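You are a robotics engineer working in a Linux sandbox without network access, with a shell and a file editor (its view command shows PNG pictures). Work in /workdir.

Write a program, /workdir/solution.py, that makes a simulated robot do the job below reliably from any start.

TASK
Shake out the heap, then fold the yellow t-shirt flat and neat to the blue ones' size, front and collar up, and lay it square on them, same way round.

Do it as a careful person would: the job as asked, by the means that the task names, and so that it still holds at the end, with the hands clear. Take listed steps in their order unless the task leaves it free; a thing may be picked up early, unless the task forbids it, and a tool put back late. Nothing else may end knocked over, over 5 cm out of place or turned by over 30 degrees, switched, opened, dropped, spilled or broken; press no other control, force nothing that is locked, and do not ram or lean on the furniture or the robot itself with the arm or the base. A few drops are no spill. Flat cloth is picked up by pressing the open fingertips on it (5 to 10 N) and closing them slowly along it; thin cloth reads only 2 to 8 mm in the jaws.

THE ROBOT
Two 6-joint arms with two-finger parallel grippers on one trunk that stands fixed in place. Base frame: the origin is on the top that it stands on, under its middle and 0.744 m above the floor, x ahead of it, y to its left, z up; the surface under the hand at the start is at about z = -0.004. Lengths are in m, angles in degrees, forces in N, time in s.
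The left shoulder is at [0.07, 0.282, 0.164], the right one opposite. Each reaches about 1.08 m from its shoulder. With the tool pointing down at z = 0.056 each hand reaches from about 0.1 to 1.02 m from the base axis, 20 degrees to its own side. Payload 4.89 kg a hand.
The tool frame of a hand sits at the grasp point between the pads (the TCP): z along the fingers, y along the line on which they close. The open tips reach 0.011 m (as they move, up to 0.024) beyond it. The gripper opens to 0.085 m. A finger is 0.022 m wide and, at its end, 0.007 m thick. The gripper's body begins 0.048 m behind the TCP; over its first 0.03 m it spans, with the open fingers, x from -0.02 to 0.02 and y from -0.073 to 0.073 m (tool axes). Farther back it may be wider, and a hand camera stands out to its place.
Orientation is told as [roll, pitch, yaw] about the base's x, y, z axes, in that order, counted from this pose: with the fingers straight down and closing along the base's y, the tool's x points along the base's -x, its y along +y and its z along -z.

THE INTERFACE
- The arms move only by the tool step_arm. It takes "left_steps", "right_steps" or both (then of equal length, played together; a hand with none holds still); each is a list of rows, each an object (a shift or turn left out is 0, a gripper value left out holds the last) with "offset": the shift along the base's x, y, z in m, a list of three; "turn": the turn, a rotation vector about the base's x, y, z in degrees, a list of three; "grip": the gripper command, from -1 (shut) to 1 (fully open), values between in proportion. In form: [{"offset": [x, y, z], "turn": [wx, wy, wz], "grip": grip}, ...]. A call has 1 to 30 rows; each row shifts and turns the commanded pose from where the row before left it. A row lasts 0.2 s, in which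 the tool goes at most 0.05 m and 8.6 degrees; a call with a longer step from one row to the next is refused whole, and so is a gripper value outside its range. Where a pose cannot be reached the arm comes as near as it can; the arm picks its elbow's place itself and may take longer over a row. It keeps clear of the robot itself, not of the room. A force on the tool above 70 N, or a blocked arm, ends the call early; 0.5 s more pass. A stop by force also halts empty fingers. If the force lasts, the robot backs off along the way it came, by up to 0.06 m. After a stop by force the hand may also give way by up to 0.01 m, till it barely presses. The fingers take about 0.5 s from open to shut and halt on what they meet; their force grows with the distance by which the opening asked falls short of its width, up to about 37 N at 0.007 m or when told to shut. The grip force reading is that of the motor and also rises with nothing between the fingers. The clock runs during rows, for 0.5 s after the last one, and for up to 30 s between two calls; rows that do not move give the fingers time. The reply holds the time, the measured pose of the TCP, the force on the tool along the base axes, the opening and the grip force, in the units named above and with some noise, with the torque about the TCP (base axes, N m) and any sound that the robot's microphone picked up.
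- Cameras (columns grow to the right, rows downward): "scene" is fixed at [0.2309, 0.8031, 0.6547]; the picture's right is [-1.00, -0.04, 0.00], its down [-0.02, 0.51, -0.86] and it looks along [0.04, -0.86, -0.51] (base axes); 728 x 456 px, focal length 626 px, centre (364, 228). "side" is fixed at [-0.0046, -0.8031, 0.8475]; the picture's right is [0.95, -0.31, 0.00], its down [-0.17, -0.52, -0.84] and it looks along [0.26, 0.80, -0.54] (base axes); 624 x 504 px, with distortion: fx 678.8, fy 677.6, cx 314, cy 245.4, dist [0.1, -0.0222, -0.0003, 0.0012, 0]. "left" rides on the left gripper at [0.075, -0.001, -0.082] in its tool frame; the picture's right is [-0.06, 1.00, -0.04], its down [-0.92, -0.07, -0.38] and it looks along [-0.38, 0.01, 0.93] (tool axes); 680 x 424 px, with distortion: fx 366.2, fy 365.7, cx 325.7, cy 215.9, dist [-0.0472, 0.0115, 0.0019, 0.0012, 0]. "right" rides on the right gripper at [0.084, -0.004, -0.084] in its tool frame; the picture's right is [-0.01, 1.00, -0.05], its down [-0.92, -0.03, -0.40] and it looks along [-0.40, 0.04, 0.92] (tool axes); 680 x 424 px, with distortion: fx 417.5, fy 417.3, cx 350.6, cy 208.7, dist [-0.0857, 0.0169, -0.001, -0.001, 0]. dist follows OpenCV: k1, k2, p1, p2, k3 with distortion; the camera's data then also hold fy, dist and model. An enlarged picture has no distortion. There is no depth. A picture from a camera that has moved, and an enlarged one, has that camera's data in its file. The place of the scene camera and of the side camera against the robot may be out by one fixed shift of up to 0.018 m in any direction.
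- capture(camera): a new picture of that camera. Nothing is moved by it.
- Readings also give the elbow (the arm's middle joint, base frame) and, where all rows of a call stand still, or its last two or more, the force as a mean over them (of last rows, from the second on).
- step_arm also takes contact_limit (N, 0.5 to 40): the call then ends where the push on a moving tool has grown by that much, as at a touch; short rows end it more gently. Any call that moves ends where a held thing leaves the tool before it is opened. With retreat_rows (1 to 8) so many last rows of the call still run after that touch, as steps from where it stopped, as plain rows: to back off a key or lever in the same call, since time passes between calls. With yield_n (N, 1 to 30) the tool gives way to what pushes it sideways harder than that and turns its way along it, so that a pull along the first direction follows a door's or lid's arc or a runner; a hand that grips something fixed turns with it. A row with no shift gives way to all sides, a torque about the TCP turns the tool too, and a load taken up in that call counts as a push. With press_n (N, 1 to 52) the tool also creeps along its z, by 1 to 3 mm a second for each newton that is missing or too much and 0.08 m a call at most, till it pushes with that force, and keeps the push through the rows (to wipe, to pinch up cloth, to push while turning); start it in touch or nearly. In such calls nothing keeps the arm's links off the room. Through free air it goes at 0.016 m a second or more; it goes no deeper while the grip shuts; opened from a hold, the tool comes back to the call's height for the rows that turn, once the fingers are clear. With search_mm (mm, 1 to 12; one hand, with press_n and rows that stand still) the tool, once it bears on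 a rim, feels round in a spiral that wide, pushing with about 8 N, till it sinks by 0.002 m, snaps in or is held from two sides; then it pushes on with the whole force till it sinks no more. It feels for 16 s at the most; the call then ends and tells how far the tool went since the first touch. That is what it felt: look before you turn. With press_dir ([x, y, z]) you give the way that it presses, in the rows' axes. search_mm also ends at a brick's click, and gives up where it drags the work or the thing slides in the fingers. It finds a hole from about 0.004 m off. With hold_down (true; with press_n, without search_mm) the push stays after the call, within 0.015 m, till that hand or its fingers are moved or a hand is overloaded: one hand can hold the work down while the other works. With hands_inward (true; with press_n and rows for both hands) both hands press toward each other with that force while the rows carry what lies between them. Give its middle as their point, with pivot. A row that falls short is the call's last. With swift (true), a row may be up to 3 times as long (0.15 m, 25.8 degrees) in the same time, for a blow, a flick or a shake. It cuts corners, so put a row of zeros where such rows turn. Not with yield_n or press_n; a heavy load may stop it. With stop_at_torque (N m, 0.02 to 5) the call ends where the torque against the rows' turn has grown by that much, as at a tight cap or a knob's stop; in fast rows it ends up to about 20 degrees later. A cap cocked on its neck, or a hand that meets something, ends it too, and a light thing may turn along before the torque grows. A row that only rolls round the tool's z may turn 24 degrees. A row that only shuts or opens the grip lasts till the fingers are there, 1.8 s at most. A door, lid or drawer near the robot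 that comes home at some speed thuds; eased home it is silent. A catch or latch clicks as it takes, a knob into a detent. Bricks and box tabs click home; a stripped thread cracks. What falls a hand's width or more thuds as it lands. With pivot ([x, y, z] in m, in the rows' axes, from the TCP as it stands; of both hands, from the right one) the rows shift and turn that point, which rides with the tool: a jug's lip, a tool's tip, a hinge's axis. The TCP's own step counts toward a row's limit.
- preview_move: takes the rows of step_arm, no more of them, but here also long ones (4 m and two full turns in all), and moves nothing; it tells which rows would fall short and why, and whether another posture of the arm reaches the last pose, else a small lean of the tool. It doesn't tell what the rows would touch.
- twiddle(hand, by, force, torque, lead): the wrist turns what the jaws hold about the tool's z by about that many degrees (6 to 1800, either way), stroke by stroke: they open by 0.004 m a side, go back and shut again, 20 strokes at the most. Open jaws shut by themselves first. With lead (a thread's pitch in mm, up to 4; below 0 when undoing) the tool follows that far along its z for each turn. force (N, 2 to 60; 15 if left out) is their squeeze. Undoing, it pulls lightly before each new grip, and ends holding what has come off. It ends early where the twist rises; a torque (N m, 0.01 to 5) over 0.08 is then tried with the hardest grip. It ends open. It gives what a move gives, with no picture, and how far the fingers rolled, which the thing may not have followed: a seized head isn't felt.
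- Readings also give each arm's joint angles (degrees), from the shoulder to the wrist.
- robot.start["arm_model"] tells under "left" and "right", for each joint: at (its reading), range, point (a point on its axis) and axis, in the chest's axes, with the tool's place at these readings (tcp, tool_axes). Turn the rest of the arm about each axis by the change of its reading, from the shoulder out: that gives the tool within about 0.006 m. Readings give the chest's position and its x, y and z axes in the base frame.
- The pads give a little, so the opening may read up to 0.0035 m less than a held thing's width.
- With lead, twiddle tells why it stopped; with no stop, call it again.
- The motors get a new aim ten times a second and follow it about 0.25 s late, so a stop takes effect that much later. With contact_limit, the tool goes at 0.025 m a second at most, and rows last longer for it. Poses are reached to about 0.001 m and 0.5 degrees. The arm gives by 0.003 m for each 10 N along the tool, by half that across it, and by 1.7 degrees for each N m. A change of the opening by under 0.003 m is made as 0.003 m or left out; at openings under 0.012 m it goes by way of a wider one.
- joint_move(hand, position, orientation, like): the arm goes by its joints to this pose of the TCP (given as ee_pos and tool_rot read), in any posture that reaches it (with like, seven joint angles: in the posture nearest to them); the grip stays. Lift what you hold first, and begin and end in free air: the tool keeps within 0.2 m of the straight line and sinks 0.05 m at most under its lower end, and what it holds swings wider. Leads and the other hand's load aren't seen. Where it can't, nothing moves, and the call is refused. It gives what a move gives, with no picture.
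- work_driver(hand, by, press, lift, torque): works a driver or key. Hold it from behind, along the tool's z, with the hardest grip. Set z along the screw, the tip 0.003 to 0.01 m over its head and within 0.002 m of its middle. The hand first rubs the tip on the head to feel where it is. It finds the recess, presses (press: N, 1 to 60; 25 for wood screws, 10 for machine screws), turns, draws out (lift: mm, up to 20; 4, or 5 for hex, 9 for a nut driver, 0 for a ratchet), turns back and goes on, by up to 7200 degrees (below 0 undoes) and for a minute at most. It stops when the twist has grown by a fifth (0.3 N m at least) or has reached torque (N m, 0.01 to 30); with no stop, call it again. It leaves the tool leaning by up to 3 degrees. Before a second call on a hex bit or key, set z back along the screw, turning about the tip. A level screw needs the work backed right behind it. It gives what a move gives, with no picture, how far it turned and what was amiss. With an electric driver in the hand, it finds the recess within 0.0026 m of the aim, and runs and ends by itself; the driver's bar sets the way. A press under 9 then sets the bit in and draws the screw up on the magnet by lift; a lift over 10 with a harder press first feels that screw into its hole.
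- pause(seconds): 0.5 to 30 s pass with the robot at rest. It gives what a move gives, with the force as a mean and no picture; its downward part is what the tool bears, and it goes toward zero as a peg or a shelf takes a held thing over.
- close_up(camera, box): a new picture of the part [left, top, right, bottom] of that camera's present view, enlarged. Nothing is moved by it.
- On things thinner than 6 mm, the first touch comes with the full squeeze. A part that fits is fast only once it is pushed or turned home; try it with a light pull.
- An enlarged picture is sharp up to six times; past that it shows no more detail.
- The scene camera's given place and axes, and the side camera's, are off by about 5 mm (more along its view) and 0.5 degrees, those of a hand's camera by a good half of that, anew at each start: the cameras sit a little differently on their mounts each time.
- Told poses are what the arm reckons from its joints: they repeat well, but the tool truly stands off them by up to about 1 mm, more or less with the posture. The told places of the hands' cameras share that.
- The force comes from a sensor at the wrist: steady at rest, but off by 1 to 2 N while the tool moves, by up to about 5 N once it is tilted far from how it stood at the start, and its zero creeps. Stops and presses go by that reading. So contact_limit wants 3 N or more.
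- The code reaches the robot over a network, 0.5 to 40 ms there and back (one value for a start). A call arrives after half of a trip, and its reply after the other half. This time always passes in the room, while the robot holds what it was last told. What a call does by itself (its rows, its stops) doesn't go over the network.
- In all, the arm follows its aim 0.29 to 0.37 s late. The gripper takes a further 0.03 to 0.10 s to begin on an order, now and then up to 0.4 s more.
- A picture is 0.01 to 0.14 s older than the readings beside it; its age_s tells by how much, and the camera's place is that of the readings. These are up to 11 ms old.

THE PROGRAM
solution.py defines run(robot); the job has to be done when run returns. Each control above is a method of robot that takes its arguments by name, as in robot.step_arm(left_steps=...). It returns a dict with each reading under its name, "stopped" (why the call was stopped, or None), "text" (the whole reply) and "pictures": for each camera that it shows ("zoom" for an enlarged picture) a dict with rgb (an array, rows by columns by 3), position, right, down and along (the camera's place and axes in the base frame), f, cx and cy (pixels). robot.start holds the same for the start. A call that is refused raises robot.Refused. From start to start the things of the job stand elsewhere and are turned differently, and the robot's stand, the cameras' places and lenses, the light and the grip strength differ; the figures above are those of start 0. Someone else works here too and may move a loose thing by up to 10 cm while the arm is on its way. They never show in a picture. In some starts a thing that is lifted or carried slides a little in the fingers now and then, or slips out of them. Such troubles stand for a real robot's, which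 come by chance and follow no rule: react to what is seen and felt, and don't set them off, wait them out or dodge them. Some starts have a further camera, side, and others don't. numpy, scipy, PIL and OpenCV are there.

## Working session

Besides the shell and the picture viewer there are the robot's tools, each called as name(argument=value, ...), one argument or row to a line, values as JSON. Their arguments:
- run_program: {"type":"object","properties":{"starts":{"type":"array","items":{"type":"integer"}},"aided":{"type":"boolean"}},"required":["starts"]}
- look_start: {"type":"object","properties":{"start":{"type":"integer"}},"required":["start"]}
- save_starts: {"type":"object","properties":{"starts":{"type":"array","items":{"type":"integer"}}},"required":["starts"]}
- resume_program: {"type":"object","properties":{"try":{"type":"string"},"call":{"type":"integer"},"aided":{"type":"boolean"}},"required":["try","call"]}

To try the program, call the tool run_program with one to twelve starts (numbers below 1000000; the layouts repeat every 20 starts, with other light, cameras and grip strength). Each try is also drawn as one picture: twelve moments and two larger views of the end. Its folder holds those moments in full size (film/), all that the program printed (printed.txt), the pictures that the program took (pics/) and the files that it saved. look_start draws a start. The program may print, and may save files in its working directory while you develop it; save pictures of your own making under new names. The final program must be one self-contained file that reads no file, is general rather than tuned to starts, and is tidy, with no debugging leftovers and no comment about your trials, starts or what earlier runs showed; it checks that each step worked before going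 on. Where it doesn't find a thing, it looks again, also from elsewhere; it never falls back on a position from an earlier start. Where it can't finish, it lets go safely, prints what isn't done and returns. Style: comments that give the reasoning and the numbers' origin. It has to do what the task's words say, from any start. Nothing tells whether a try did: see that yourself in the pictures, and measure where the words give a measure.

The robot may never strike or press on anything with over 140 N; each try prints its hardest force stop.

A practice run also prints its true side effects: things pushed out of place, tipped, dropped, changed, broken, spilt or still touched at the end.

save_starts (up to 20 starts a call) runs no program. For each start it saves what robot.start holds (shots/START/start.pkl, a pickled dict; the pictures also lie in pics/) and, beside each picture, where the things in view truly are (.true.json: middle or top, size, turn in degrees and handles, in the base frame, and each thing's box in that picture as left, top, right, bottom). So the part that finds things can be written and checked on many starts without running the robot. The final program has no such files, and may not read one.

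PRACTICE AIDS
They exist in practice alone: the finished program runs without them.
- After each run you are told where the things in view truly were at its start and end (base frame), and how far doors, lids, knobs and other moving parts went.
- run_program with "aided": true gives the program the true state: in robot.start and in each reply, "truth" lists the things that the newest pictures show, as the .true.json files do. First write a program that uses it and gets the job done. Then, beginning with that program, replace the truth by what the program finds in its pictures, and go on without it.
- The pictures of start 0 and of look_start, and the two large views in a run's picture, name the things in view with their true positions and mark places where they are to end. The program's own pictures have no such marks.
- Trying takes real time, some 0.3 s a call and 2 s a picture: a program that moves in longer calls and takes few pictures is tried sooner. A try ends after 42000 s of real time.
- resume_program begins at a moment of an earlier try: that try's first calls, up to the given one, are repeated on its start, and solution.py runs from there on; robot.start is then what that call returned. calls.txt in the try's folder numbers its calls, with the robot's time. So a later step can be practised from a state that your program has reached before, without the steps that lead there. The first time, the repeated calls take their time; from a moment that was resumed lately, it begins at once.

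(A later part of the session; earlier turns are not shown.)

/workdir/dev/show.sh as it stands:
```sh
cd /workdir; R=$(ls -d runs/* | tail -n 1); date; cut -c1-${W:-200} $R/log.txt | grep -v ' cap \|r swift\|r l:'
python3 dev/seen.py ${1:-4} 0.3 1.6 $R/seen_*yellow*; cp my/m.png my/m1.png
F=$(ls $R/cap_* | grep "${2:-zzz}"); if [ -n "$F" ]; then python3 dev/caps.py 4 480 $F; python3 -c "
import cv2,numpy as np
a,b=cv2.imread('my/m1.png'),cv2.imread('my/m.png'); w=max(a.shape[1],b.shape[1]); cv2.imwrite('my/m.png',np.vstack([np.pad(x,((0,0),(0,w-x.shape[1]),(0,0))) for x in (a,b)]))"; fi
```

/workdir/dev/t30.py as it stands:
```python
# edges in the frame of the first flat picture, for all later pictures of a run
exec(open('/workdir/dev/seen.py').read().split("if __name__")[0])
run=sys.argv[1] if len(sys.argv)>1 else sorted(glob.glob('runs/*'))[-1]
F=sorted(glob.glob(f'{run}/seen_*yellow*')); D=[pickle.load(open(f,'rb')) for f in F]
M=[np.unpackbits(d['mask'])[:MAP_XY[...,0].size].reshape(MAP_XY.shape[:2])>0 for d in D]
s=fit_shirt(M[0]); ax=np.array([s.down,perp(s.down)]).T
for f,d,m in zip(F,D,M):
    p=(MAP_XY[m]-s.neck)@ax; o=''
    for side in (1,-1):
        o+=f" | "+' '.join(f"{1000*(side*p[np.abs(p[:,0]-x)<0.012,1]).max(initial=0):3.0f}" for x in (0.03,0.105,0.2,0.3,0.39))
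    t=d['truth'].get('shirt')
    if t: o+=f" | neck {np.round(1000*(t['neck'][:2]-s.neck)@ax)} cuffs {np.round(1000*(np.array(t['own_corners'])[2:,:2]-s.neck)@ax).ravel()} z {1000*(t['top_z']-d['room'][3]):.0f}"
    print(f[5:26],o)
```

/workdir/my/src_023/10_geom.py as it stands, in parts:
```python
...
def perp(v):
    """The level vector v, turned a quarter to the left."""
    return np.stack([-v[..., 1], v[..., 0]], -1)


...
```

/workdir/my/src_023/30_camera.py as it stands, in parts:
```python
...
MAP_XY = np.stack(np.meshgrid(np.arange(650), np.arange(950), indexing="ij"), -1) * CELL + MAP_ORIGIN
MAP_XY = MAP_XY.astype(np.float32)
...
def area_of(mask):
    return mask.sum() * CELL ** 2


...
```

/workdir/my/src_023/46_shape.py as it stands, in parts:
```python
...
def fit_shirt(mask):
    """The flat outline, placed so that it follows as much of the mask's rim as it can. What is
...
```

resume_program(
  try="023_start92",
  call=55,
  aided=true,
)

```text
start 92: the program ran to its end; ended at 172 s after 27 calls; force stops 0; side effects: none; picture: runs/028_start92/film.png
truly, at the start (base frame, m): yellow t-shirt middle [0.223, -0.007, 0.026], its own corners (two of the hem, then the upper outer ends) [[0.191, -0.019, 0.004], [0.217, -0.026, -0.003], [0.283, -0.092, -0.003], [0.194, 0.092, -0.002]], the middle of its top edge [0.266, 0.011, -0.002], 21% lying open; folded blue t-shirt middle [0.441, -0.254, 0.026]; folded blue t-shirt middle [0.437, -0.246, 0.006]
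truly, at the end (base frame, m): yellow t-shirt middle [0.495, 0.028, 0.003], its own corners (two of the hem, then the upper outer ends) [[0.535, 0.247, 0.018], [0.689, 0.186, 0.011], [0.571, -0.091, -0.003], [0.489, -0.081, 0.009]], the middle of its top edge [0.392, -0.13, 0.009], 68% lying open; folded blue t-shirt middle [0.441, -0.254, 0.026]; folded blue t-shirt middle [0.437, -0.246, 0.006]
```

```bash
cd /workdir && R=$(ls -d runs/* | tail -n 1); python3 dev/ends.py $R; python3 dev/t30.py; sh dev/show.sh 4 obl
```

```text
028_start92/seen_005_  | 169 211 162 163 160 | 165 220 164 164 165 | neck [5. 9.] cuffs [ 111. -176.  113.  184.] z 34
028_start92/seen_009_  | 191 235 181 179 175 | 160 211 150 150 150 | neck [ 6. 14.] cuffs [ 111. -176.  114.  187.] z 33
028_start92/seen_015_  | 145 128  68  69  21 | 291 308 260 254 219 | neck [-17. -97.] cuffs [  95. -242.   52.  145.] z 28
028_start92/seen_023_  |   0   0   1   4   9 | 274 296 248 240 226 | neck [-17. -97.] cuffs [  95. -242.   69. -164.] z 27
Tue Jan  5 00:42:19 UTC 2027
[   33  152.5 #15] >> fold [[0.382, -0.152], [0.396, 0.918], 1.004, '<(168,)>', '<(168,)>']
[   71  160.0 #19] == pinch True cpu 0.0
[  107  166.5 #23] !! fold Failed("the hands can't reach the shirt where it lies")
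[  112  171.5 #27] EXC Traceback (most recent call last):
  File "solution.py", line 1690, in run
    G.get('dev_run', _run)(robot)
    ~~~~~~~~~~~~~~~~~~~~~~^^^^^^^
  File "solution.py", line 1729, in dev_run
    b.stack(*b.fold(mask, shirt))
             ~~~~~~^^^^^^^^^^^^^
  File "solution.py", line 1666, in g
    try: r = f(*a, **k)
             ~^^^^^^^^^
  File "solution.py", line 1561, in fold
    mask = self.fold_side(mask, shirt, side, height)
  File "solution.py", line 1549, in fold_side
    plan = self.pinch_layers(functools.partial(side_fold_tracks, shirt, side, width, table_z), mask, 0.0012)
  File "solution.py", line 1539, in pinch_layers
    raise Failed("the hands can't reach the shirt where it lies")
<run_path>.Failed: the hands can't reach the shirt where it lies

[  112  171.5 #27] ENDTraceback (most recent call last):
  File "/workdir/dev/ends.py", line 21, in <module>
    grid(T,4)
    ~~~~^^^^^
  File "/workdir/dev/caps.py", line 19, in grid
    h=max(t.shape[0] for t in T); w=max(t.shape[1] for t in T)
ValueError: max() iterable argument is empty
```

View /workdir/my/m.png

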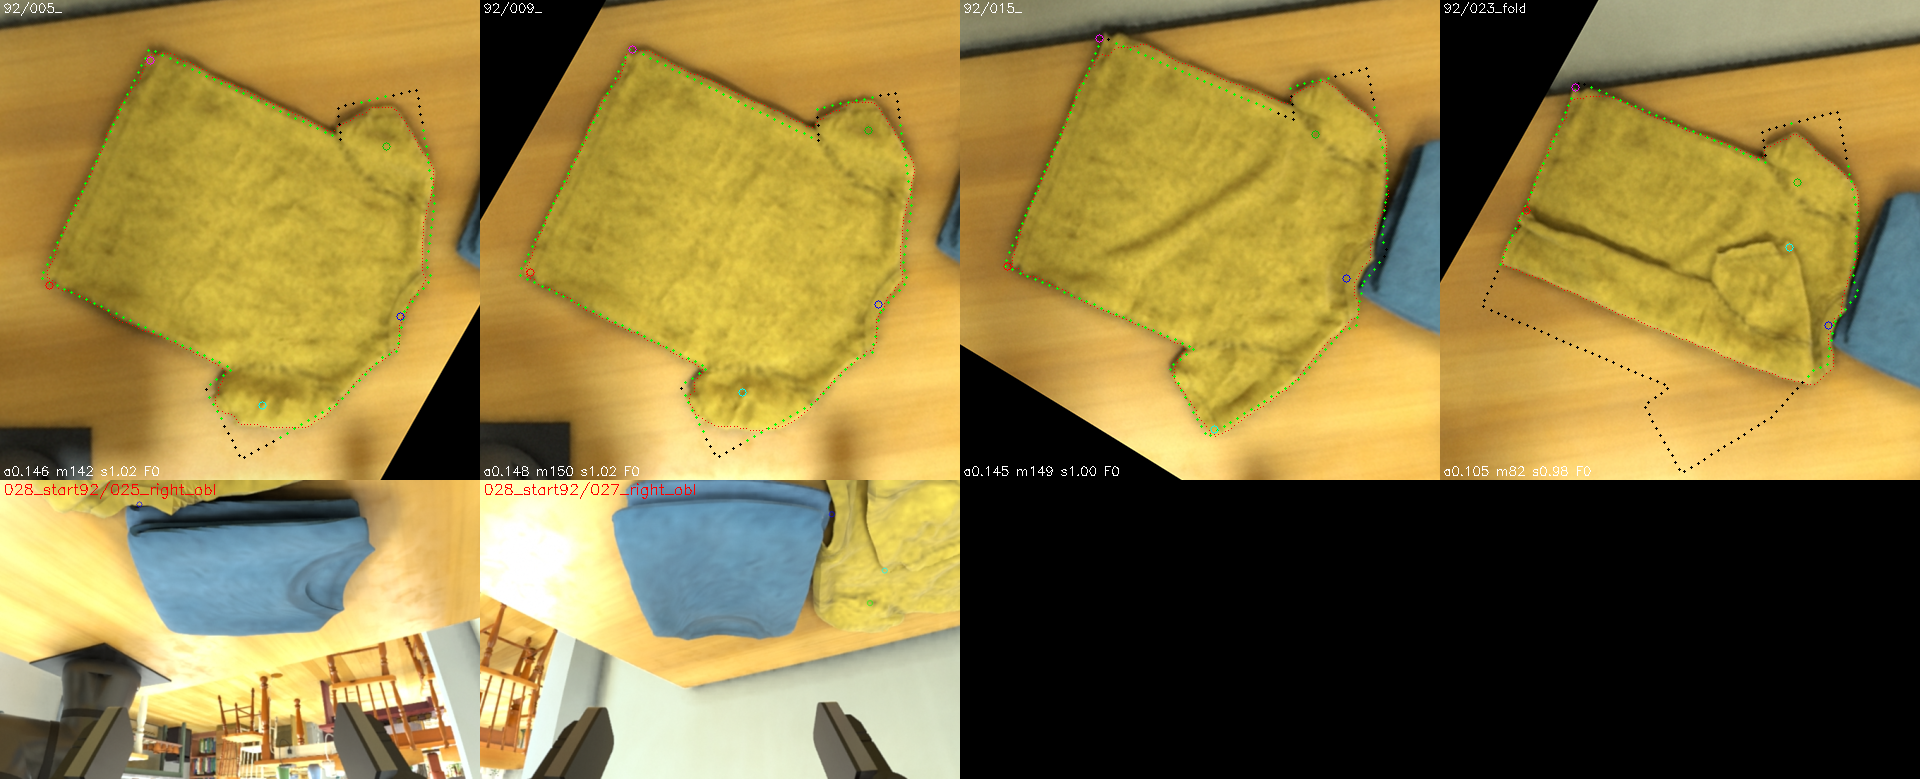

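```bash
cd /workdir && ls runs | tail -3 && cat > dev/t32.py <<'EOF'
# the cuff's mark after its side's fold: depth, distance from the (mirrored) bend, height
exec(open('/workdir/dev/seen.py').read().split("if __name__")[0])
for run in sorted(sys.argv[1:]):
    F=sorted(glob.glob(f'{run}/seen_*yellow*')); D=[pickle.load(open(f,'rb')) for f in F]
    M=[np.unpackbits(d['mask'])[:MAP_XY[...,0].size].reshape(MAP_XY.shape[:2])>0 for d in D]; A=[area_of(m) for m in M]
    for i in range(1,len(F)):
        if 0.062<A[i]<0.087<A[i-1] and abs(D[i]['height']-D[i]['room'][3]-0.007)<1e-4:
            k=max(j for j in range(i) if A[j]>0.122); s=fit_shirt(M[k]); ax=np.array([s.down,perp(s.down)]).T; w=D[i]['pile'][3]; tz=D[i]['room'][3]
            flat=(MAP_XY[M[k]]-s.neck)@ax; o=''
            c0=np.array(D[k]['truth']['shirt']['own_corners'])[2:]
            for side,j in ((1,i-1),(-1,i)):
                n=np.argmax(((c0[:,:2]-s.neck)@ax)[:,1]*side); c=np.array(D[j]['truth']['shirt']['own_corners'])[2+n]; p=(c[:2]-s.neck)@ax; reach=(side*flat[:,1]).max()
                o+=f" | reach {1000*reach:.0f} z0 {1000*(c0[n,2]-tz):2.0f} -> x {1000*p[0]:3.0f} before bend {1000*(side*p[1]-(w-0.016-reach)):3.0f} z {1000*(c[2]-tz):2.0f} top {1000*(D[j]['truth']['shirt']['top_z']-tz):2.0f}"
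            print(F[i][5:26],o)
EOF
python3 dev/t32.py runs/023_*
```

```text
026_start92
027_start92
028_start92
023_start80/seen_091_  | reach 217 z0  2 -> x 117 before bend  32 z 14 top 31 | reach 194 z0  2 -> x 143 before bend  75 z 25 top 40
023_start80/seen_154_  | reach 213 z0 32 -> x 136 before bend  33 z  6 top 29 | reach 200 z0  2 -> x  66 before bend  65 z 12 top 35
023_start81/seen_120_  | reach 216 z0  0 -> x 123 before bend  80 z 25 top 32 | reach 201 z0  0 -> x 126 before bend  41 z 35 top 42
023_start82/seen_073_  | reach 205 z0 13 -> x 120 before bend  94 z 39 top 42 | reach 231 z0  8 -> x 103 before bend  30 z 29 top 41
023_start82/seen_164_  | reach 206 z0  1 -> x 111 before bend  37 z 11 top 45 | reach 203 z0  1 -> x  94 before bend  63 z 39 top 52
023_start83/seen_082_  | reach 251 z0 12 -> x 107 before bend  44 z 22 top 30 | reach 243 z0  7 -> x  93 before bend  32 z 21 top 35
023_start83/seen_155_  | reach 210 z0  1 -> x 102 before bend  55 z 20 top 32 | reach 209 z0  1 -> x 101 before bend  68 z 33 top 45
023_start84/seen_082_  | reach 215 z0 23 -> x 101 before bend  39 z 12 top 41 | reach 186 z0  2 -> x 103 before bend  73 z 37 top 40
023_start87/seen_071_  | reach 208 z0 22 -> x 135 before bend  55 z  5 top 30 | reach 224 z0  6 -> x  99 before bend  27 z 28 top 39
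023_start88/seen_095_  | reach 185 z0  2 -> x  67 before bend  34 z 25 top 36 | reach 201 z0  1 -> x  99 before bend  58 z 13 top 35
023_start89/seen_069_  | reach 243 z0 11 -> x 105 before bend  30 z 20 top 45 | reach 244 z0  9 -> x  94 before bend  38 z 22 top 40
023_start89/seen_143_  | reach 227 z0  6 -> x 112 before bend  27 z 18 top 25 | reach 244 z0 11 -> x  97 before bend  34 z 21 top 34
023_start92/seen_076_  | reach 217 z0  2 -> x 123 before bend  44 z 27 top 33 | reach 222 z0  2 -> x 121 before bend  63 z 34 top 57
023_start94/seen_082_  | reach 199 z0 10 -> x 143 before bend  67 z 11 top 34 | reach 211 z0  2 -> x 102 before bend  46 z 35 top 48
023_start96/seen_069_  | reach 217 z0  2 -> x  77 before bend  51 z 21 top 47 | reach 219 z0  2 -> x 106 before bend  36 z 36 top 45
023_start99/seen_091_  | reach 218 z0  2 -> x  96 before bend  36 z 25 top 33 | reach 185 z0  8 -> x 113 before bend  67 z 29 top 39
```

```bash
cd /workdir && wc -l src/*.py && cat src/00_head.py src/10_geom.py src/20_arm.py src/30_camera.py
```

```text
   25 src/00_head.py
   49 src/10_geom.py
   78 src/20_arm.py
  133 src/30_camera.py
   24 src/40_table.py
   45 src/42_pile.py
   78 src/44_shirt.py
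   46 src/45_room.py
   96 src/46_shape.py
   51 src/47_checks.py
  130 src/50_motion.py
  138 src/55_plan.py
   59 src/57_look.py
  100 src/60_hands.py
  112 src/65_tracks.py
   88 src/67_places.py
  114 src/70_eyes.py
  242 src/80_job.py
 1608 total
"""Shake out the yellow t-shirt, fold it to the size of the blue ones and lay it on them."""
import collections
import contextlib
import functools
import itertools
import math

import cv2
import numpy as np
from scipy import ndimage, optimize
from scipy.spatial.transform import Rotation

HANDS = ("left", "right")
OTHER = {"left": "right", "right": "left"}
UP = np.array([0.0, 0.0, 1.0])


class Failed(Exception):
    """A step did not work; the caller looks again and decides how to go on."""


class Missed(Exception):
    """A pinch caught nothing, and has left the shirt as it was."""


# ---------------------------------------------------------------------------- geometry
# A pose is [x, y, z, yaw, lean_x, lean_y]: the tool points down, is turned by yaw about the
# vertical, and then its wrist leans toward the level vector (lean_x, lean_y), in degrees.
# Poses blend linearly, and the yaw is never wrapped, so the wrist stays inside its range.

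def unit(v):
    v = np.asarray(v, float)
    return v / np.maximum(np.linalg.norm(v, axis=-1, keepdims=True), 1e-9)


def perp(v):
    """The level vector v, turned a quarter to the left."""
    return np.stack([-v[..., 1], v[..., 0]], -1)


def heading(v):
    return math.degrees(math.atan2(v[1], v[0]))


def direction(degrees):
    a = np.radians(degrees)
    return np.stack([np.cos(a), np.sin(a)], -1)


def wrap(degrees, period=360.0):
    return (degrees + period / 2) % period - period / 2


def placed(points, origin, along):
    """Base-frame places of points that are given along a direction and to the left of it."""
    return origin + np.asarray(points, float) @ [along, perp(along)]


def pose(xy, z, yaw=0.0, lean=(0.0, 0.0)):
    return np.array([xy[0], xy[1], z, yaw, lean[0], lean[1]], float)


def tool_axes(poses):
    """The tool's x, y and z axes as the columns of a matrix, for each pose."""
    poses = np.asarray(poses, float)
    lean = np.radians(np.linalg.norm(poses[..., 4:], axis=-1, keepdims=True))
    wrist = np.concatenate([np.sin(lean) * unit(poses[..., 4:]), np.cos(lean)], -1)
    axes = np.zeros((*poses.shape[:-1], 3, 3))
    axes[..., :2, 0], axes[..., :2, 1], axes[..., 2, 2] = -direction(poses[..., 3]), direction(poses[..., 3] + 90), 1
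    # Leaning is the same as mirroring in the level plane, and then in the one that leans half as far.
    normal = unit(wrist + UP)[..., None]
    return axes - 2 * normal * (np.swapaxes(normal, -1, -2) @ axes)


# ---------------------------------------------------------------------------- the robot's body
# Link lengths are those of robot.start["arm_model"]; the two arms mirror each other.
SIDE = {"left": 1.0, "right": -1.0}
BASE = {"left": np.array([0.06, 0.42, 0.164]), "right": np.array([0.06, -0.42, 0.164])}
UPPER_ARM, FOREARM, WRIST, HAND_LENGTH = 0.425, 0.392, 0.1, 0.242
INSET_UPPER, INSET_FORE, INSET_WRIST = 0.138, 0.007, 0.134  # links' offsets toward the middle
FULL_OPEN = 0.085

# Each arm is a chain of balls: base, shoulder, upper arm, elbow, forearm, wrist, hand, the
# fingers' links, the camera and the cable box. The radii are the housings' half widths.
BALL_RADII = np.array([0.075, 0.066] + [0.066] * 2 + [0.055] * 5 + [0.062] * 3 + [0.044] * 5
                      + [0.046] * 6 + [0.043] * 3 + [0.026] * 2 + [0.026, 0.024])
# Its own parts the robot keeps farther apart than that, as preview_move tells: most at the big joints.
KEEP_OUT = BALL_RADII + ([0.03] + [0.04] * 4 + [0.03, 0.022, 0.028] + [0.04] * 4 + [0.016] * 7 + [0.008] * 11)
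ROOT, MOVING, FRONT = slice(0, 7), slice(4, None), slice(17, None)
# The camera mast between the arms: foot, bracket, and a pole that leans back by 13 degrees.
MAST = np.array([[0, 0, 0.03], [0.05, 0, 0.1], [-0.01, 0, 0.1], [-0.07, 0, 0.1]]
                + [[-0.23 * (z - 0.1), 0, z] for z in np.arange(0.16, 0.9, 0.06)])
MAST_RADII = np.array([0.055] + [0.036] * 3 + [0.028] * (len(MAST) - 4))


def tip_reach(opening):
    """How far the fingertips stand beyond the TCP: 11 mm open and 24 mm shut, along the arc
    of the fingers' 57 mm links."""
    return math.sqrt(0.0571 ** 2 - (opening / 2 - 0.0054) ** 2) - 0.0324


def arm_balls(hand, poses):
    """Inverse kinematics, elbow up. Gives the balls' centres for each pose, and the slack to the
    arm's reach and joint ranges in m (2 mm count for a degree); below 0 it can't be reached."""
    poses = np.atleast_2d(poses)
    tcp, (tool_x, tool_y, tool_z) = poses[:, :3], np.moveaxis(tool_axes(poses), -1, 0)
    base, side = BASE[hand] + 0 * tcp, SIDE[hand]
    wrist3 = tcp - HAND_LENGTH * tool_z
    away = (wrist3 - base).T
    radius = np.maximum(np.hypot(away[0], away[1]), INSET_WRIST)
    swing = np.arctan2(away[1], away[0]) + side * np.arcsin(INSET_WRIST / radius)
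    ahead = np.stack([np.cos(swing), np.sin(swing), 0 * swing], 1)
    inward = side * ahead[:, [1, 0, 2]] * [1, -1, 0]
    wrist_axis = side * unit(np.cross(inward, tool_z))
    wrist2 = wrist3 - WRIST * wrist_axis
    out, up = np.vecdot(wrist2 - base, ahead), wrist2[:, 2] - base[:, 2]
    span = np.hypot(out, up)
    cosine = (UPPER_ARM ** 2 + span ** 2 - FOREARM ** 2) / (2 * UPPER_ARM * span)
    lift = (np.arctan2(out, up) - np.arccos(np.clip(cosine, -1, 1)))[:, None]
    elbow = base + UPPER_ARM * (np.sin(lift) * ahead + np.cos(lift) * UP)
    wrist1 = wrist2 - INSET_WRIST * inward
    roll = np.degrees(np.arctan2(-np.vecdot(tool_y, wrist_axis), -np.vecdot(tool_x, wrist_axis)))
    plain_roll = poses[:, 3] - np.degrees(swing)
    roll = plain_roll + wrap(roll - plain_roll)
    slack = np.min([0.805 - span, span - 0.15, radius - 0.16, (172 - np.abs(roll)) * 0.002,
                    (0.9 - np.abs(np.vecdot(tool_z, inward))) * 0.2], axis=0)
    # Each row of balls: where it starts, its direction, and how far along that they lie.
    rows = [(base, UP + 0 * tcp, [-0.11, 0]), (base, inward, [0.08, 0.145]),
            (base + INSET_UPPER * inward, elbow - base, np.arange(1, 6) / 6), (elbow, inward, [0.145, 0.08, 0.02]),
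            (elbow + INSET_FORE * inward, wrist1 - elbow, np.arange(1, 6) / 6), (wrist1, inward, [-0.01, 0.06]),
            (wrist2, wrist_axis, [-0.015, 0.04]), (wrist3, tool_z, [-0.015, 0.035, 0.08, 0.12, 0.16]),
            (tcp - 0.05 * tool_z, tool_y, [-0.04, 0.04]),
            (tcp - 0.098 * tool_z, tool_x, [0.086]), (tcp - 0.11 * tool_z, tool_x, [-0.045])]
    balls = np.concatenate([start + np.reshape(steps, (-1, 1, 1)) * along for start, along, steps in rows])
    return balls.swapaxes(0, 1), slack


def ball_gap(a, a_radii, b, b_radii):
    """The smallest gap between two sets of balls, for each pose. For a distance d and summed radii
    r it takes (d * d - r * r) / 2r, which is one matrix product, and is true for small gaps."""
    one, other = np.ones((*a.shape[:-1], 6), np.float32), np.ones((*b.shape[:-1], 6), np.float32)
    one[..., :3], one[..., 3], one[..., 4] = a, a_radii, np.vecdot(a, a) - a_radii ** 2
    other[..., :3], other[..., 3], other[..., 5] = -2 * b, -2 * b_radii, np.vecdot(b, b) - b_radii ** 2
    gaps = one @ np.ascontiguousarray(np.swapaxes(other, -1, -2))
    gaps *= np.float32(0.5 / (a_radii[:, None] + b_radii))
    return gaps.min((-1, -2))


def arms_gap(one, other):
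    return ball_gap(one, KEEP_OUT, other, KEEP_OUT)


# ---------------------------------------------------------------------------- pictures
# Pictures are redrawn as maps of a level plane: rows run along x and columns along y.
CELL = 0.002
MAP_ORIGIN = np.array([-0.3, -0.95])
MAP_XY = np.stack(np.meshgrid(np.arange(650), np.arange(950), indexing="ij"), -1) * CELL + MAP_ORIGIN
MAP_XY = MAP_XY.astype(np.float32)


def to_cells(xy):
    """Base-frame points as (column, row) of a map, the order that OpenCV draws in."""
    return ((np.asarray(xy) - MAP_ORIGIN) / CELL)[..., ::-1]


def from_cells(cells):
    return np.asarray(cells, float)[..., ::-1] * CELL + MAP_ORIGIN


def sample(image, xy):
    cells = to_cells(xy)
    return ndimage.map_coordinates(image, [np.atleast_1d(cells[..., 1]), np.atleast_1d(cells[..., 0])],
                                   order=1, mode="nearest", output=float)


def blur(image, cells):
    return cv2.GaussianBlur(np.asarray(image, np.float32), (0, 0), cells)


def local_mean(values, mask, cells):
    """Round each cell, the mean of the values that lie in the mask."""
    return (blur(values * mask, cells) + 1e-4 * values[mask].mean()) / (blur(mask, cells) + 1e-4)


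def disc(cells):
    return cv2.getStructuringElement(cv2.MORPH_ELLIPSE, (2 * cells + 1,) * 2)


def grow(mask, cells):
    """The mask widened by so many cells, or narrowed if they are below 0."""
    return (cv2.dilate if cells > 0 else cv2.erode)(mask.astype(np.uint8), disc(abs(cells))) > 0


def polygon_mask(xy):
    mask = np.zeros(MAP_XY.shape[:2], np.uint8)
    return cv2.fillPoly(mask, [np.round(to_cells(xy)).astype(np.int32)], 1) > 0


def filled(mask):
    contours, _ = cv2.findContours(mask.astype(np.uint8), cv2.RETR_EXTERNAL, cv2.CHAIN_APPROX_SIMPLE)
    return cv2.drawContours(np.zeros(mask.shape, np.uint8), contours, -1, 1, cv2.FILLED) > 0


def largest_part(mask):
    count, labels, stats, _ = cv2.connectedComponentsWithStats(mask.astype(np.uint8))
    return labels == 1 + np.argmax(stats[1:, cv2.CC_STAT_AREA]) if count > 1 else mask


def area_of(mask):
    return mask.sum() * CELL ** 2


def outline(mask):
    contours, _ = cv2.findContours(mask.astype(np.uint8), cv2.RETR_EXTERNAL, cv2.CHAIN_APPROX_NONE)
    return from_cells(max(contours, key=cv2.contourArea)[:, 0])


def depth_inside(mask):
    """The distance to the mask's rim in m: above 0 inside it and below 0 outside."""
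    inner, outer = (cv2.distanceTransform(m.astype(np.uint8), cv2.DIST_L2, 5) for m in (mask, ~mask))
    return (inner - outer) * CELL


def project(picture, points):
    """Pixels of base-frame points, by OpenCV's lens model; far off the picture if out of sight."""
    d = np.asarray(points, np.float32) - np.float32(picture["position"])
    depth = np.maximum(d @ np.float32(picture["along"]), 1e-4)
    x, y = d @ np.float32(picture["right"]) / depth, d @ np.float32(picture["down"]) / depth
    k1, k2, p1, p2, k3 = (float(k) for k in picture.get("dist", [0] * 5))
    r2 = np.minimum(x * x + y * y, 2.0)
    scale = 1 + r2 * (k1 + r2 * (k2 + r2 * k3)) + 2 * np.clip(p1 * y + p2 * x, -0.1, 0.1)
    return np.stack([picture["cx"] + picture["f"] * (x * scale + p2 * r2),
                     picture["cy"] + picture.get("fy", picture["f"]) * (y * scale + p1 * r2)], -1)


def covered(picture, bodies):
    """The pixels that convex bodies cover, each given by its corners."""
    hidden = np.zeros(picture["rgb"].shape[:2], np.uint8)
    for pixels in np.clip(project(picture, bodies), -3000, 3000).astype(np.int32):
        cv2.fillConvexPoly(hidden, cv2.convexHull(pixels), 1)
    return hidden > 0


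def hidden_by_fingers(picture, tool):
    parts = []
    for side in (-1, 1):
        # Tool-frame corners of a pad and of the link behind it, with 1 to 2 mm to spare.
        pad = [[x, side * y, z] for x in (-0.0125, 0.0125) for y, z in
               ((0.041, 0.0125), (0.051, 0.0125), (0.06, -0.008), (0.062, -0.03), (0.041, -0.03))]
        link = [[x, side * y, z] for x in (-0.018, 0.018) for y, z in
                ((0.041, -0.024), (0.06, -0.022), (0.075, -0.035), (0.075, -0.06), (0.04, -0.06))]
        parts += [pad, link]
    return covered(picture, tool[:3] + np.array(parts) @ tool_axes(tool).T)


def hidden_by_robot(picture, hand, poses):
    """The pixels of a hand camera's picture that the open fingers, the arms or the mast cover."""
    own, other = (arm_balls(h, poses[h])[0][0] for h in (hand, OTHER[hand]))
    centres, radii = np.vstack([MAST, other, own[:12]]), np.concatenate([MAST_RADII, BALL_RADII, BALL_RADII[:12]])
    ahead = (centres - picture["position"]) @ picture["along"] > 1.5 * radii
    spokes = 1.25 * unit([d for d in itertools.product((-1, 0, 1), repeat=3) if any(d)])
    balls = centres[ahead, None] + radii[ahead, None, None] * spokes
    return covered(picture, balls) | hidden_by_fingers(picture, poses[hand])


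class View:
    """A hand camera's picture, redrawn on the level plane at a given height."""

    def __init__(self, picture, hand, poses, height):
        self.picture, self.hand, self.poses = picture, hand, poses
        self.eye = np.array(picture["position"], float)
        points = np.dstack([MAP_XY, np.full(MAP_XY.shape[:2], height, np.float32)])
        pixels = project(picture, points).astype(np.float32)
        free = (~hidden_by_robot(picture, hand, poses)).astype(np.uint8)
        self.seen = grow(cv2.remap(free, pixels, None, cv2.INTER_NEAREST) > 0, -2)
        self.rgb = cv2.remap(picture["rgb"], pixels, None, cv2.INTER_LINEAR, borderMode=cv2.BORDER_REPLICATE)
        self.clipped = blur(self.rgb.max(-1), 1.5) > 248  # overexposed, so without grain or true hue

    def colours(self):
        """Brightness, redness and warmth. They are logarithms, so shade and exposure hardly
        change the last two; the added 10 keeps the grain in dark pixels small."""
        red, green, blue = np.moveaxis(np.log(self.rgb.astype(np.float32) + 10), -1, 0)
        return np.dstack([(red + green) / 2, red - green, (red + green) / 2 - blue])
```

```bash
cd /workdir && cat src/80_job.py
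```

```text
# ---------------------------------------------------------------------------- the job

class Folder(Observer):
    """Each step looks at the shirt, moves it once, and leaves it lying on the table."""

    def __init__(self, robot):
        super().__init__(robot)
        self.ranked, self.ranked_for = {}, None
        self.tried = []  # where the hands have gone for the shirt in vain since it was last lifted
        self.tolerance = 0.018  # for the folds on the table

    def places(self, ranking):
        """A ranking of places takes some seconds, so it is kept while the pile stays where it is."""
        if self.ranked_for is None or np.linalg.norm(self.ranked_for - self.pile.middle) > 0.02:
            self.ranked, self.ranked_for = {}, self.pile.middle
        if ranking not in self.ranked:
            self.ranked[ranking] = ranking(self.room, self.stance, self.pile)
        return self.ranked[ranking]

    def best_laying(self, options, hanging, holders=None):
        """Of the options (cost, holds, end, ahead), the one that costs least with its plan."""
        best, bound = (None, None), np.inf
        for option in sorted(options, key=lambda one: one[0])[:80]:
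            if option[0] < bound - 1:
                tracks = laying_tracks(option[1], hanging, *option[2:], self.room.table_z)
                plan = plan_tracks(self.room, tracks[:, -4:] if holders else tracks, self.stance, holders, bound - option[0])
                if plan:
                    best, bound = (plan, option[1:]), option[0] + plan.cost
        return best

    def take_up(self, options, hanging, floor):
        """Pinches the shirt for the best of the options; gives that and its plan, or two Nones.
        Where a pinch has missed, it bites deeper the next time; after that, the place is left alone."""
        def tries(hold):
            return sum(np.linalg.norm(hold.rim - rim) < 0.03 for rim in self.tried)

        options = [(cost, [hold._replace(bite=hold.bite + 0.012 * tries(hold)) for hold in holds], end, ahead)
                   for cost, holds, end, ahead in options if max(map(tries, holds)) < 2]
        plan, option = self.best_laying(options, hanging)
        if plan:
            self.tried += [hold.rim for hold in option[0]]
            if not self.pinch(plan, floor):
                raise Missed
            self.tried = []
        return plan, option

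    def shake_and_lay(self, options, hanging, floor=0.11):
        """Takes the shirt up, shakes it and lays it down. Gives the way it was drawn, or None if
        none of the options can be reached."""
        plan, option = self.take_up(options, hanging, floor)
        if plan is None:
            return None
        holds, end, ahead = option
        self.shirt_area = np.vstack([self.shirt_area, end])
        self.follow(plan.stances[3:-4], CARRY_ROW)
        if len(holds) == 2:
            tracks = laying_tracks(holds, hanging, end, ahead, self.room.table_z, self.pull_taut())
            taut = plan_tracks(self.room, tracks[:, -4:], self.stance, plan.hands)
            if taut and self.room.is_free([self.stance, taut.stances[0]]):
                plan = taut
            self.follow(plan.stances[-5:-4])
        self.shake()
        self.finish(plan, -4, LAY_ROW)
        side = 0.24 if len(holds) == 2 else 0.08
        self.shirt_area = placed([[0.02, side], [0.02, -side], [-hanging, side], [-hanging, -side]], end, ahead)
        return ahead

    def draw_out(self, mask, drawn, bite):
        """Hangs the shirt up by one tip and lays it in a line. What hung lowest, and so lies last,
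        is a hem corner or a cuff; that tip is the one to take the next time."""
        tips, pile = tips_of(mask), depth_inside(polygon_mask(corners_of(self.pile)))
        last = min((rim @ drawn for rim, _, _ in tips), default=0.0)
        options = []
        for rim, out, angle in tips:
            on_pile = sample(pile, rim - bite * out)[0] > 0  # then the fingers stay clear of the blue cloth
            holds = [Hold(rim, out, bite, (PILE_HEIGHT + 0.005) * on_pile)]
            options += [(place.cost + angle / 10 + 100 * (rim @ drawn - last) + 20 * on_pile, holds, place.origin, place.along)
                        for place in self.places(line_places)[:8]]
        return self.shake_and_lay(options, LINE_LENGTH, 0.16)

    def spread_by_ends(self, mask, drawn):
        """Stretches the shirt between the two ends of its line. It then hangs flat but for one fold."""
        tips = sorted(tips_of(mask), key=lambda tip: tip[0] @ drawn)
        if np.linalg.norm(tips[0][0] - tips[-1][0]) < 0.43:
            return None
        holds = [Hold(rim, unit(out + sign * drawn), BITE) for (rim, out, _), sign in ((tips[0], -1), (tips[-1], 1))]
        options = [(place.cost - 2 * perp(place.along) @ unit(pair[0].rim - pair[1].rim), pair, place.origin, place.along)
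                   for pair in (holds, holds[::-1]) for place in self.places(spread_places)]
        return self.shake_and_lay(options, 0.32)

    def lay_flat(self, view, mask, shirt, by_hem):
        """Hangs the shirt up by its hem or its shoulders and lays it on its front, if possible
        where it can be folded."""
        sign = 1 if by_hem else -1
        holds = []
        for side in (sign, -sign):  # the first is on the left, seen from the shirt's middle
            across = side * perp(shirt.down)
            if by_hem:
                point = rim_near(mask, on_shirt(shirt, (HEM - [0.035, 0]) * [1, side]), across)
                point, out = point - 0.02 * across + 0.03 * shirt.down, shirt.down
            else:
                point, out = on_shirt(shirt, SHOULDER * [1, side]), unit(0.4 * across - shirt.down)
            holds.append(Hold(rim_near(mask, point, out), out, BITE))
        if front_is_up(view, mask, shirt):
            holds.reverse()
        held = HEM[0] * shirt.size - BITE if by_hem else SHOULDER[0] + BITE
        hanging = held + 0.01 if by_hem else HEM[0] * shirt.size - held
        final = self.places(folding_places)
        options = [(place.cost, holds, place.origin + held * place.along, sign * place.along) for place in final]
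        drawn = self.shake_and_lay(options, hanging)
        if drawn is None:  # turn it as far as possible toward that place
            options = [(place.cost - 10 * face * place.along @ final[0].along, holds[::face],
                        place.origin + held * place.along, sign * place.along)
                       for place in self.places(flat_places) for face in (1, -1)]
            drawn = self.shake_and_lay(options, hanging)
        return drawn

    def ready_to_fold(self, view, mask, shirt, lays):
        return lies_flat(view, mask, shirt, lays) and all(
            plan_tracks(self.room, tracks, self.stance) for tracks in folding_moves(shirt, self.pile, self.room.table_z, mask))

    def shake_out(self):
        """Works the shirt from any state to lying flat on its front; gives its mask and its shape."""
        drawn = self.free_the_hands()  # the way that the shirt was last laid
        hung, lays = int(drawn.any()), 0  # how often in a row it was laid by one hand, or flat
        for _ in range(20):
            view, mask = self.find_the_shirt()
            shirt, laid = fit_shirt(mask), None
            # A crumpled shirt covers under half of its 0.145 square metres, and its rim follows the
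            # outline for less than 0.7 m, by chance.
            known = area_of(mask) > 0.075 and shirt.matched.sum() > 68
            if known and self.ready_to_fold(view, mask, shirt, lays):
                return mask, shirt
            try:
                for by_hem, corner in ((True, HEM), (False, SHOULDER)):
                    if known and lays < 6 and laid is None and worst_gap(shirt, corner, 0.06) < 0.03:
                        laid = self.lay_flat(view, mask, shirt, by_hem)
                lays = 0 if laid is None else lays + 1
                if laid is None and hung >= 2:
                    laid = self.spread_by_ends(mask, drawn)
                drawn = self.draw_out(mask, drawn, BITE if drawn.any() else 0.04) if laid is None else laid
                hung = hung + 1 if laid is None else 0
            except Missed:
                continue
            if drawn is None:
                self.tried = []
                raise Failed("no tip of the shirt can be caught")
        raise Failed("the shirt doesn't come to lie flat")

    def free_the_hands(self):
        """If the shirt has slipped from one hand, the other lays it in a line. Else it is set down."""
        holders = [hand for hand in HANDS if self.holds_cloth(hand)]
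        now = by_hand(self.stance)[holders[0]] if len(holders) == 1 else None
        if now is not None and now[2] > 0.08:
            hold = Hold(now[:2], direction(now[3] + 90), BITE)
            options = [(place.cost, [hold], place.origin, place.along) for place in self.places(line_places)]
            plan, option = self.best_laying(options, LINE_LENGTH, holders)
            if plan:
                self.travel(plan.stances[0], 0.4)
                self.finish(plan, 1, LAY_ROW)
                self.shirt_area = np.array([option[1], option[1] - LINE_LENGTH * option[2]])
                return option[2]
        self.let_go()
        return np.zeros(2)

    def pinch_layers(self, tracks_for, mask, thickness):
        """Pinches the shirt, looking again after a miss. The last time, less thickness will do."""
        for least in (thickness, thickness, thickness / 3):
            plan = plan_tracks(self.room, tracks_for(mask), self.stance)
            if plan is None:
                raise Failed("the hands can't reach the shirt where it lies")
            if self.pinch(plan, thickness=least):
                return plan
            mask = self.find_the_shirt(0.007)[1]
        raise Failed("the fingers don't catch the cloth")

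    def fold_side(self, mask, shirt, side, height):
        """A cuff that is turned over would make a lump. It is stroked out while it lies on top, which
        is either before the fold or after it. Any lower, the fingers would drag the shirt along."""
        table_z, width = self.room.table_z, self.pile.width
        plan = self.pinch_layers(functools.partial(side_fold_tracks, shirt, side, width, table_z), mask, 0.0012)
        self.finish(plan, 3, FOLD_ROW, 0.04)
        if not sleeve_is_out(mask, shirt, side):
            self.stroke(cuff_track(shirt, side, mask, table_z + height, width))
        return self.find_the_shirt(0.007)[1]

    def fold(self, mask, shirt):
        """Both sides go in over the back, then the hem goes up to the collar. Two layers of cloth
        read at least 1.5 mm in the jaws, and four layers 2.1 mm."""
        table_z, length, width = self.room.table_z, HEM[0] * shirt.size, self.pile.width
        self.tolerance += 0.002  # so that the shirt gets onto the pile in the end, even if not at its best
        for side, height in ((1, 0.014), (-1, 0.018)):
            mask = self.fold_side(mask, shirt, side, height)
        strip = folded_square(mask, -shirt.down, length, width, self.tolerance)
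        if abs((strip.middle - shirt.neck) @ perp(strip.up)) > self.tolerance:
            raise Failed("the collar is off the middle of the folded shirt")
        self.finish(self.pinch_layers(functools.partial(half_fold_tracks, strip, table_z), mask, 0.0021), 3, FOLD_ROW)
        view, mask = self.find_the_shirt(0.012)
        if crease_area(view, mask, 0.25) > self.tolerance / 10:  # a crumpled hem makes 40 square cm
            raise Failed("the folded shirt isn't smooth")
        return mask, folded_square(mask, strip.up, length / 2 + 0.008, width, self.tolerance)

    def stack(self, mask, parcel):
        """Carries the folded shirt onto the pile. Its eight layers read 5 mm or more in the jaws, which
        open wide at the end so that they spread the fold out again."""
        self.find_the_pile()
        plan = self.pinch_layers(functools.partial(stacking_tracks, parcel, self.pile, self.room.table_z), mask, 0.005)
        self.follow(plan.stances[3:7], FOLD_ROW)
        self.finish(plan, 7, (0.03, 8.3), 0.06)
        self.shirt_area = corners_of(self.pile)

    def insist(self, step, attempts, until):
        """Repeats a step that fails, so often at most, and not after that time on the robot's clock."""
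        for left in reversed(range(attempts)):
            try:
                return step()
            except Failed as failure:
                if not left or self.reading["time_s"] > until:
                    raise
                print("Trying again:", failure)

    def fold_and_check(self):
        self.insist(lambda: self.stack(*self.fold(*self.shake_out())), 10, 1400)
        check_on_pile(*self.find_the_shirt(PILE_HEIGHT + 0.015), self.pile)

    def work(self):
        """Once through takes about 200 s. A shirt that lies badly on the pile is only taken off again
        while there is ample time to get it back there."""
        self.insist(self.survey, 3, 300)
        self.insist(self.fold_and_check, 3, 800)


def run(robot):
    folder = Folder(robot)
    try:
        folder.work()
    except Failed as failure:
        print("Not done: the shirt doesn't lie neatly folded on the pile:", failure)
        with contextlib.suppress(Failed):
            folder.let_go()
```

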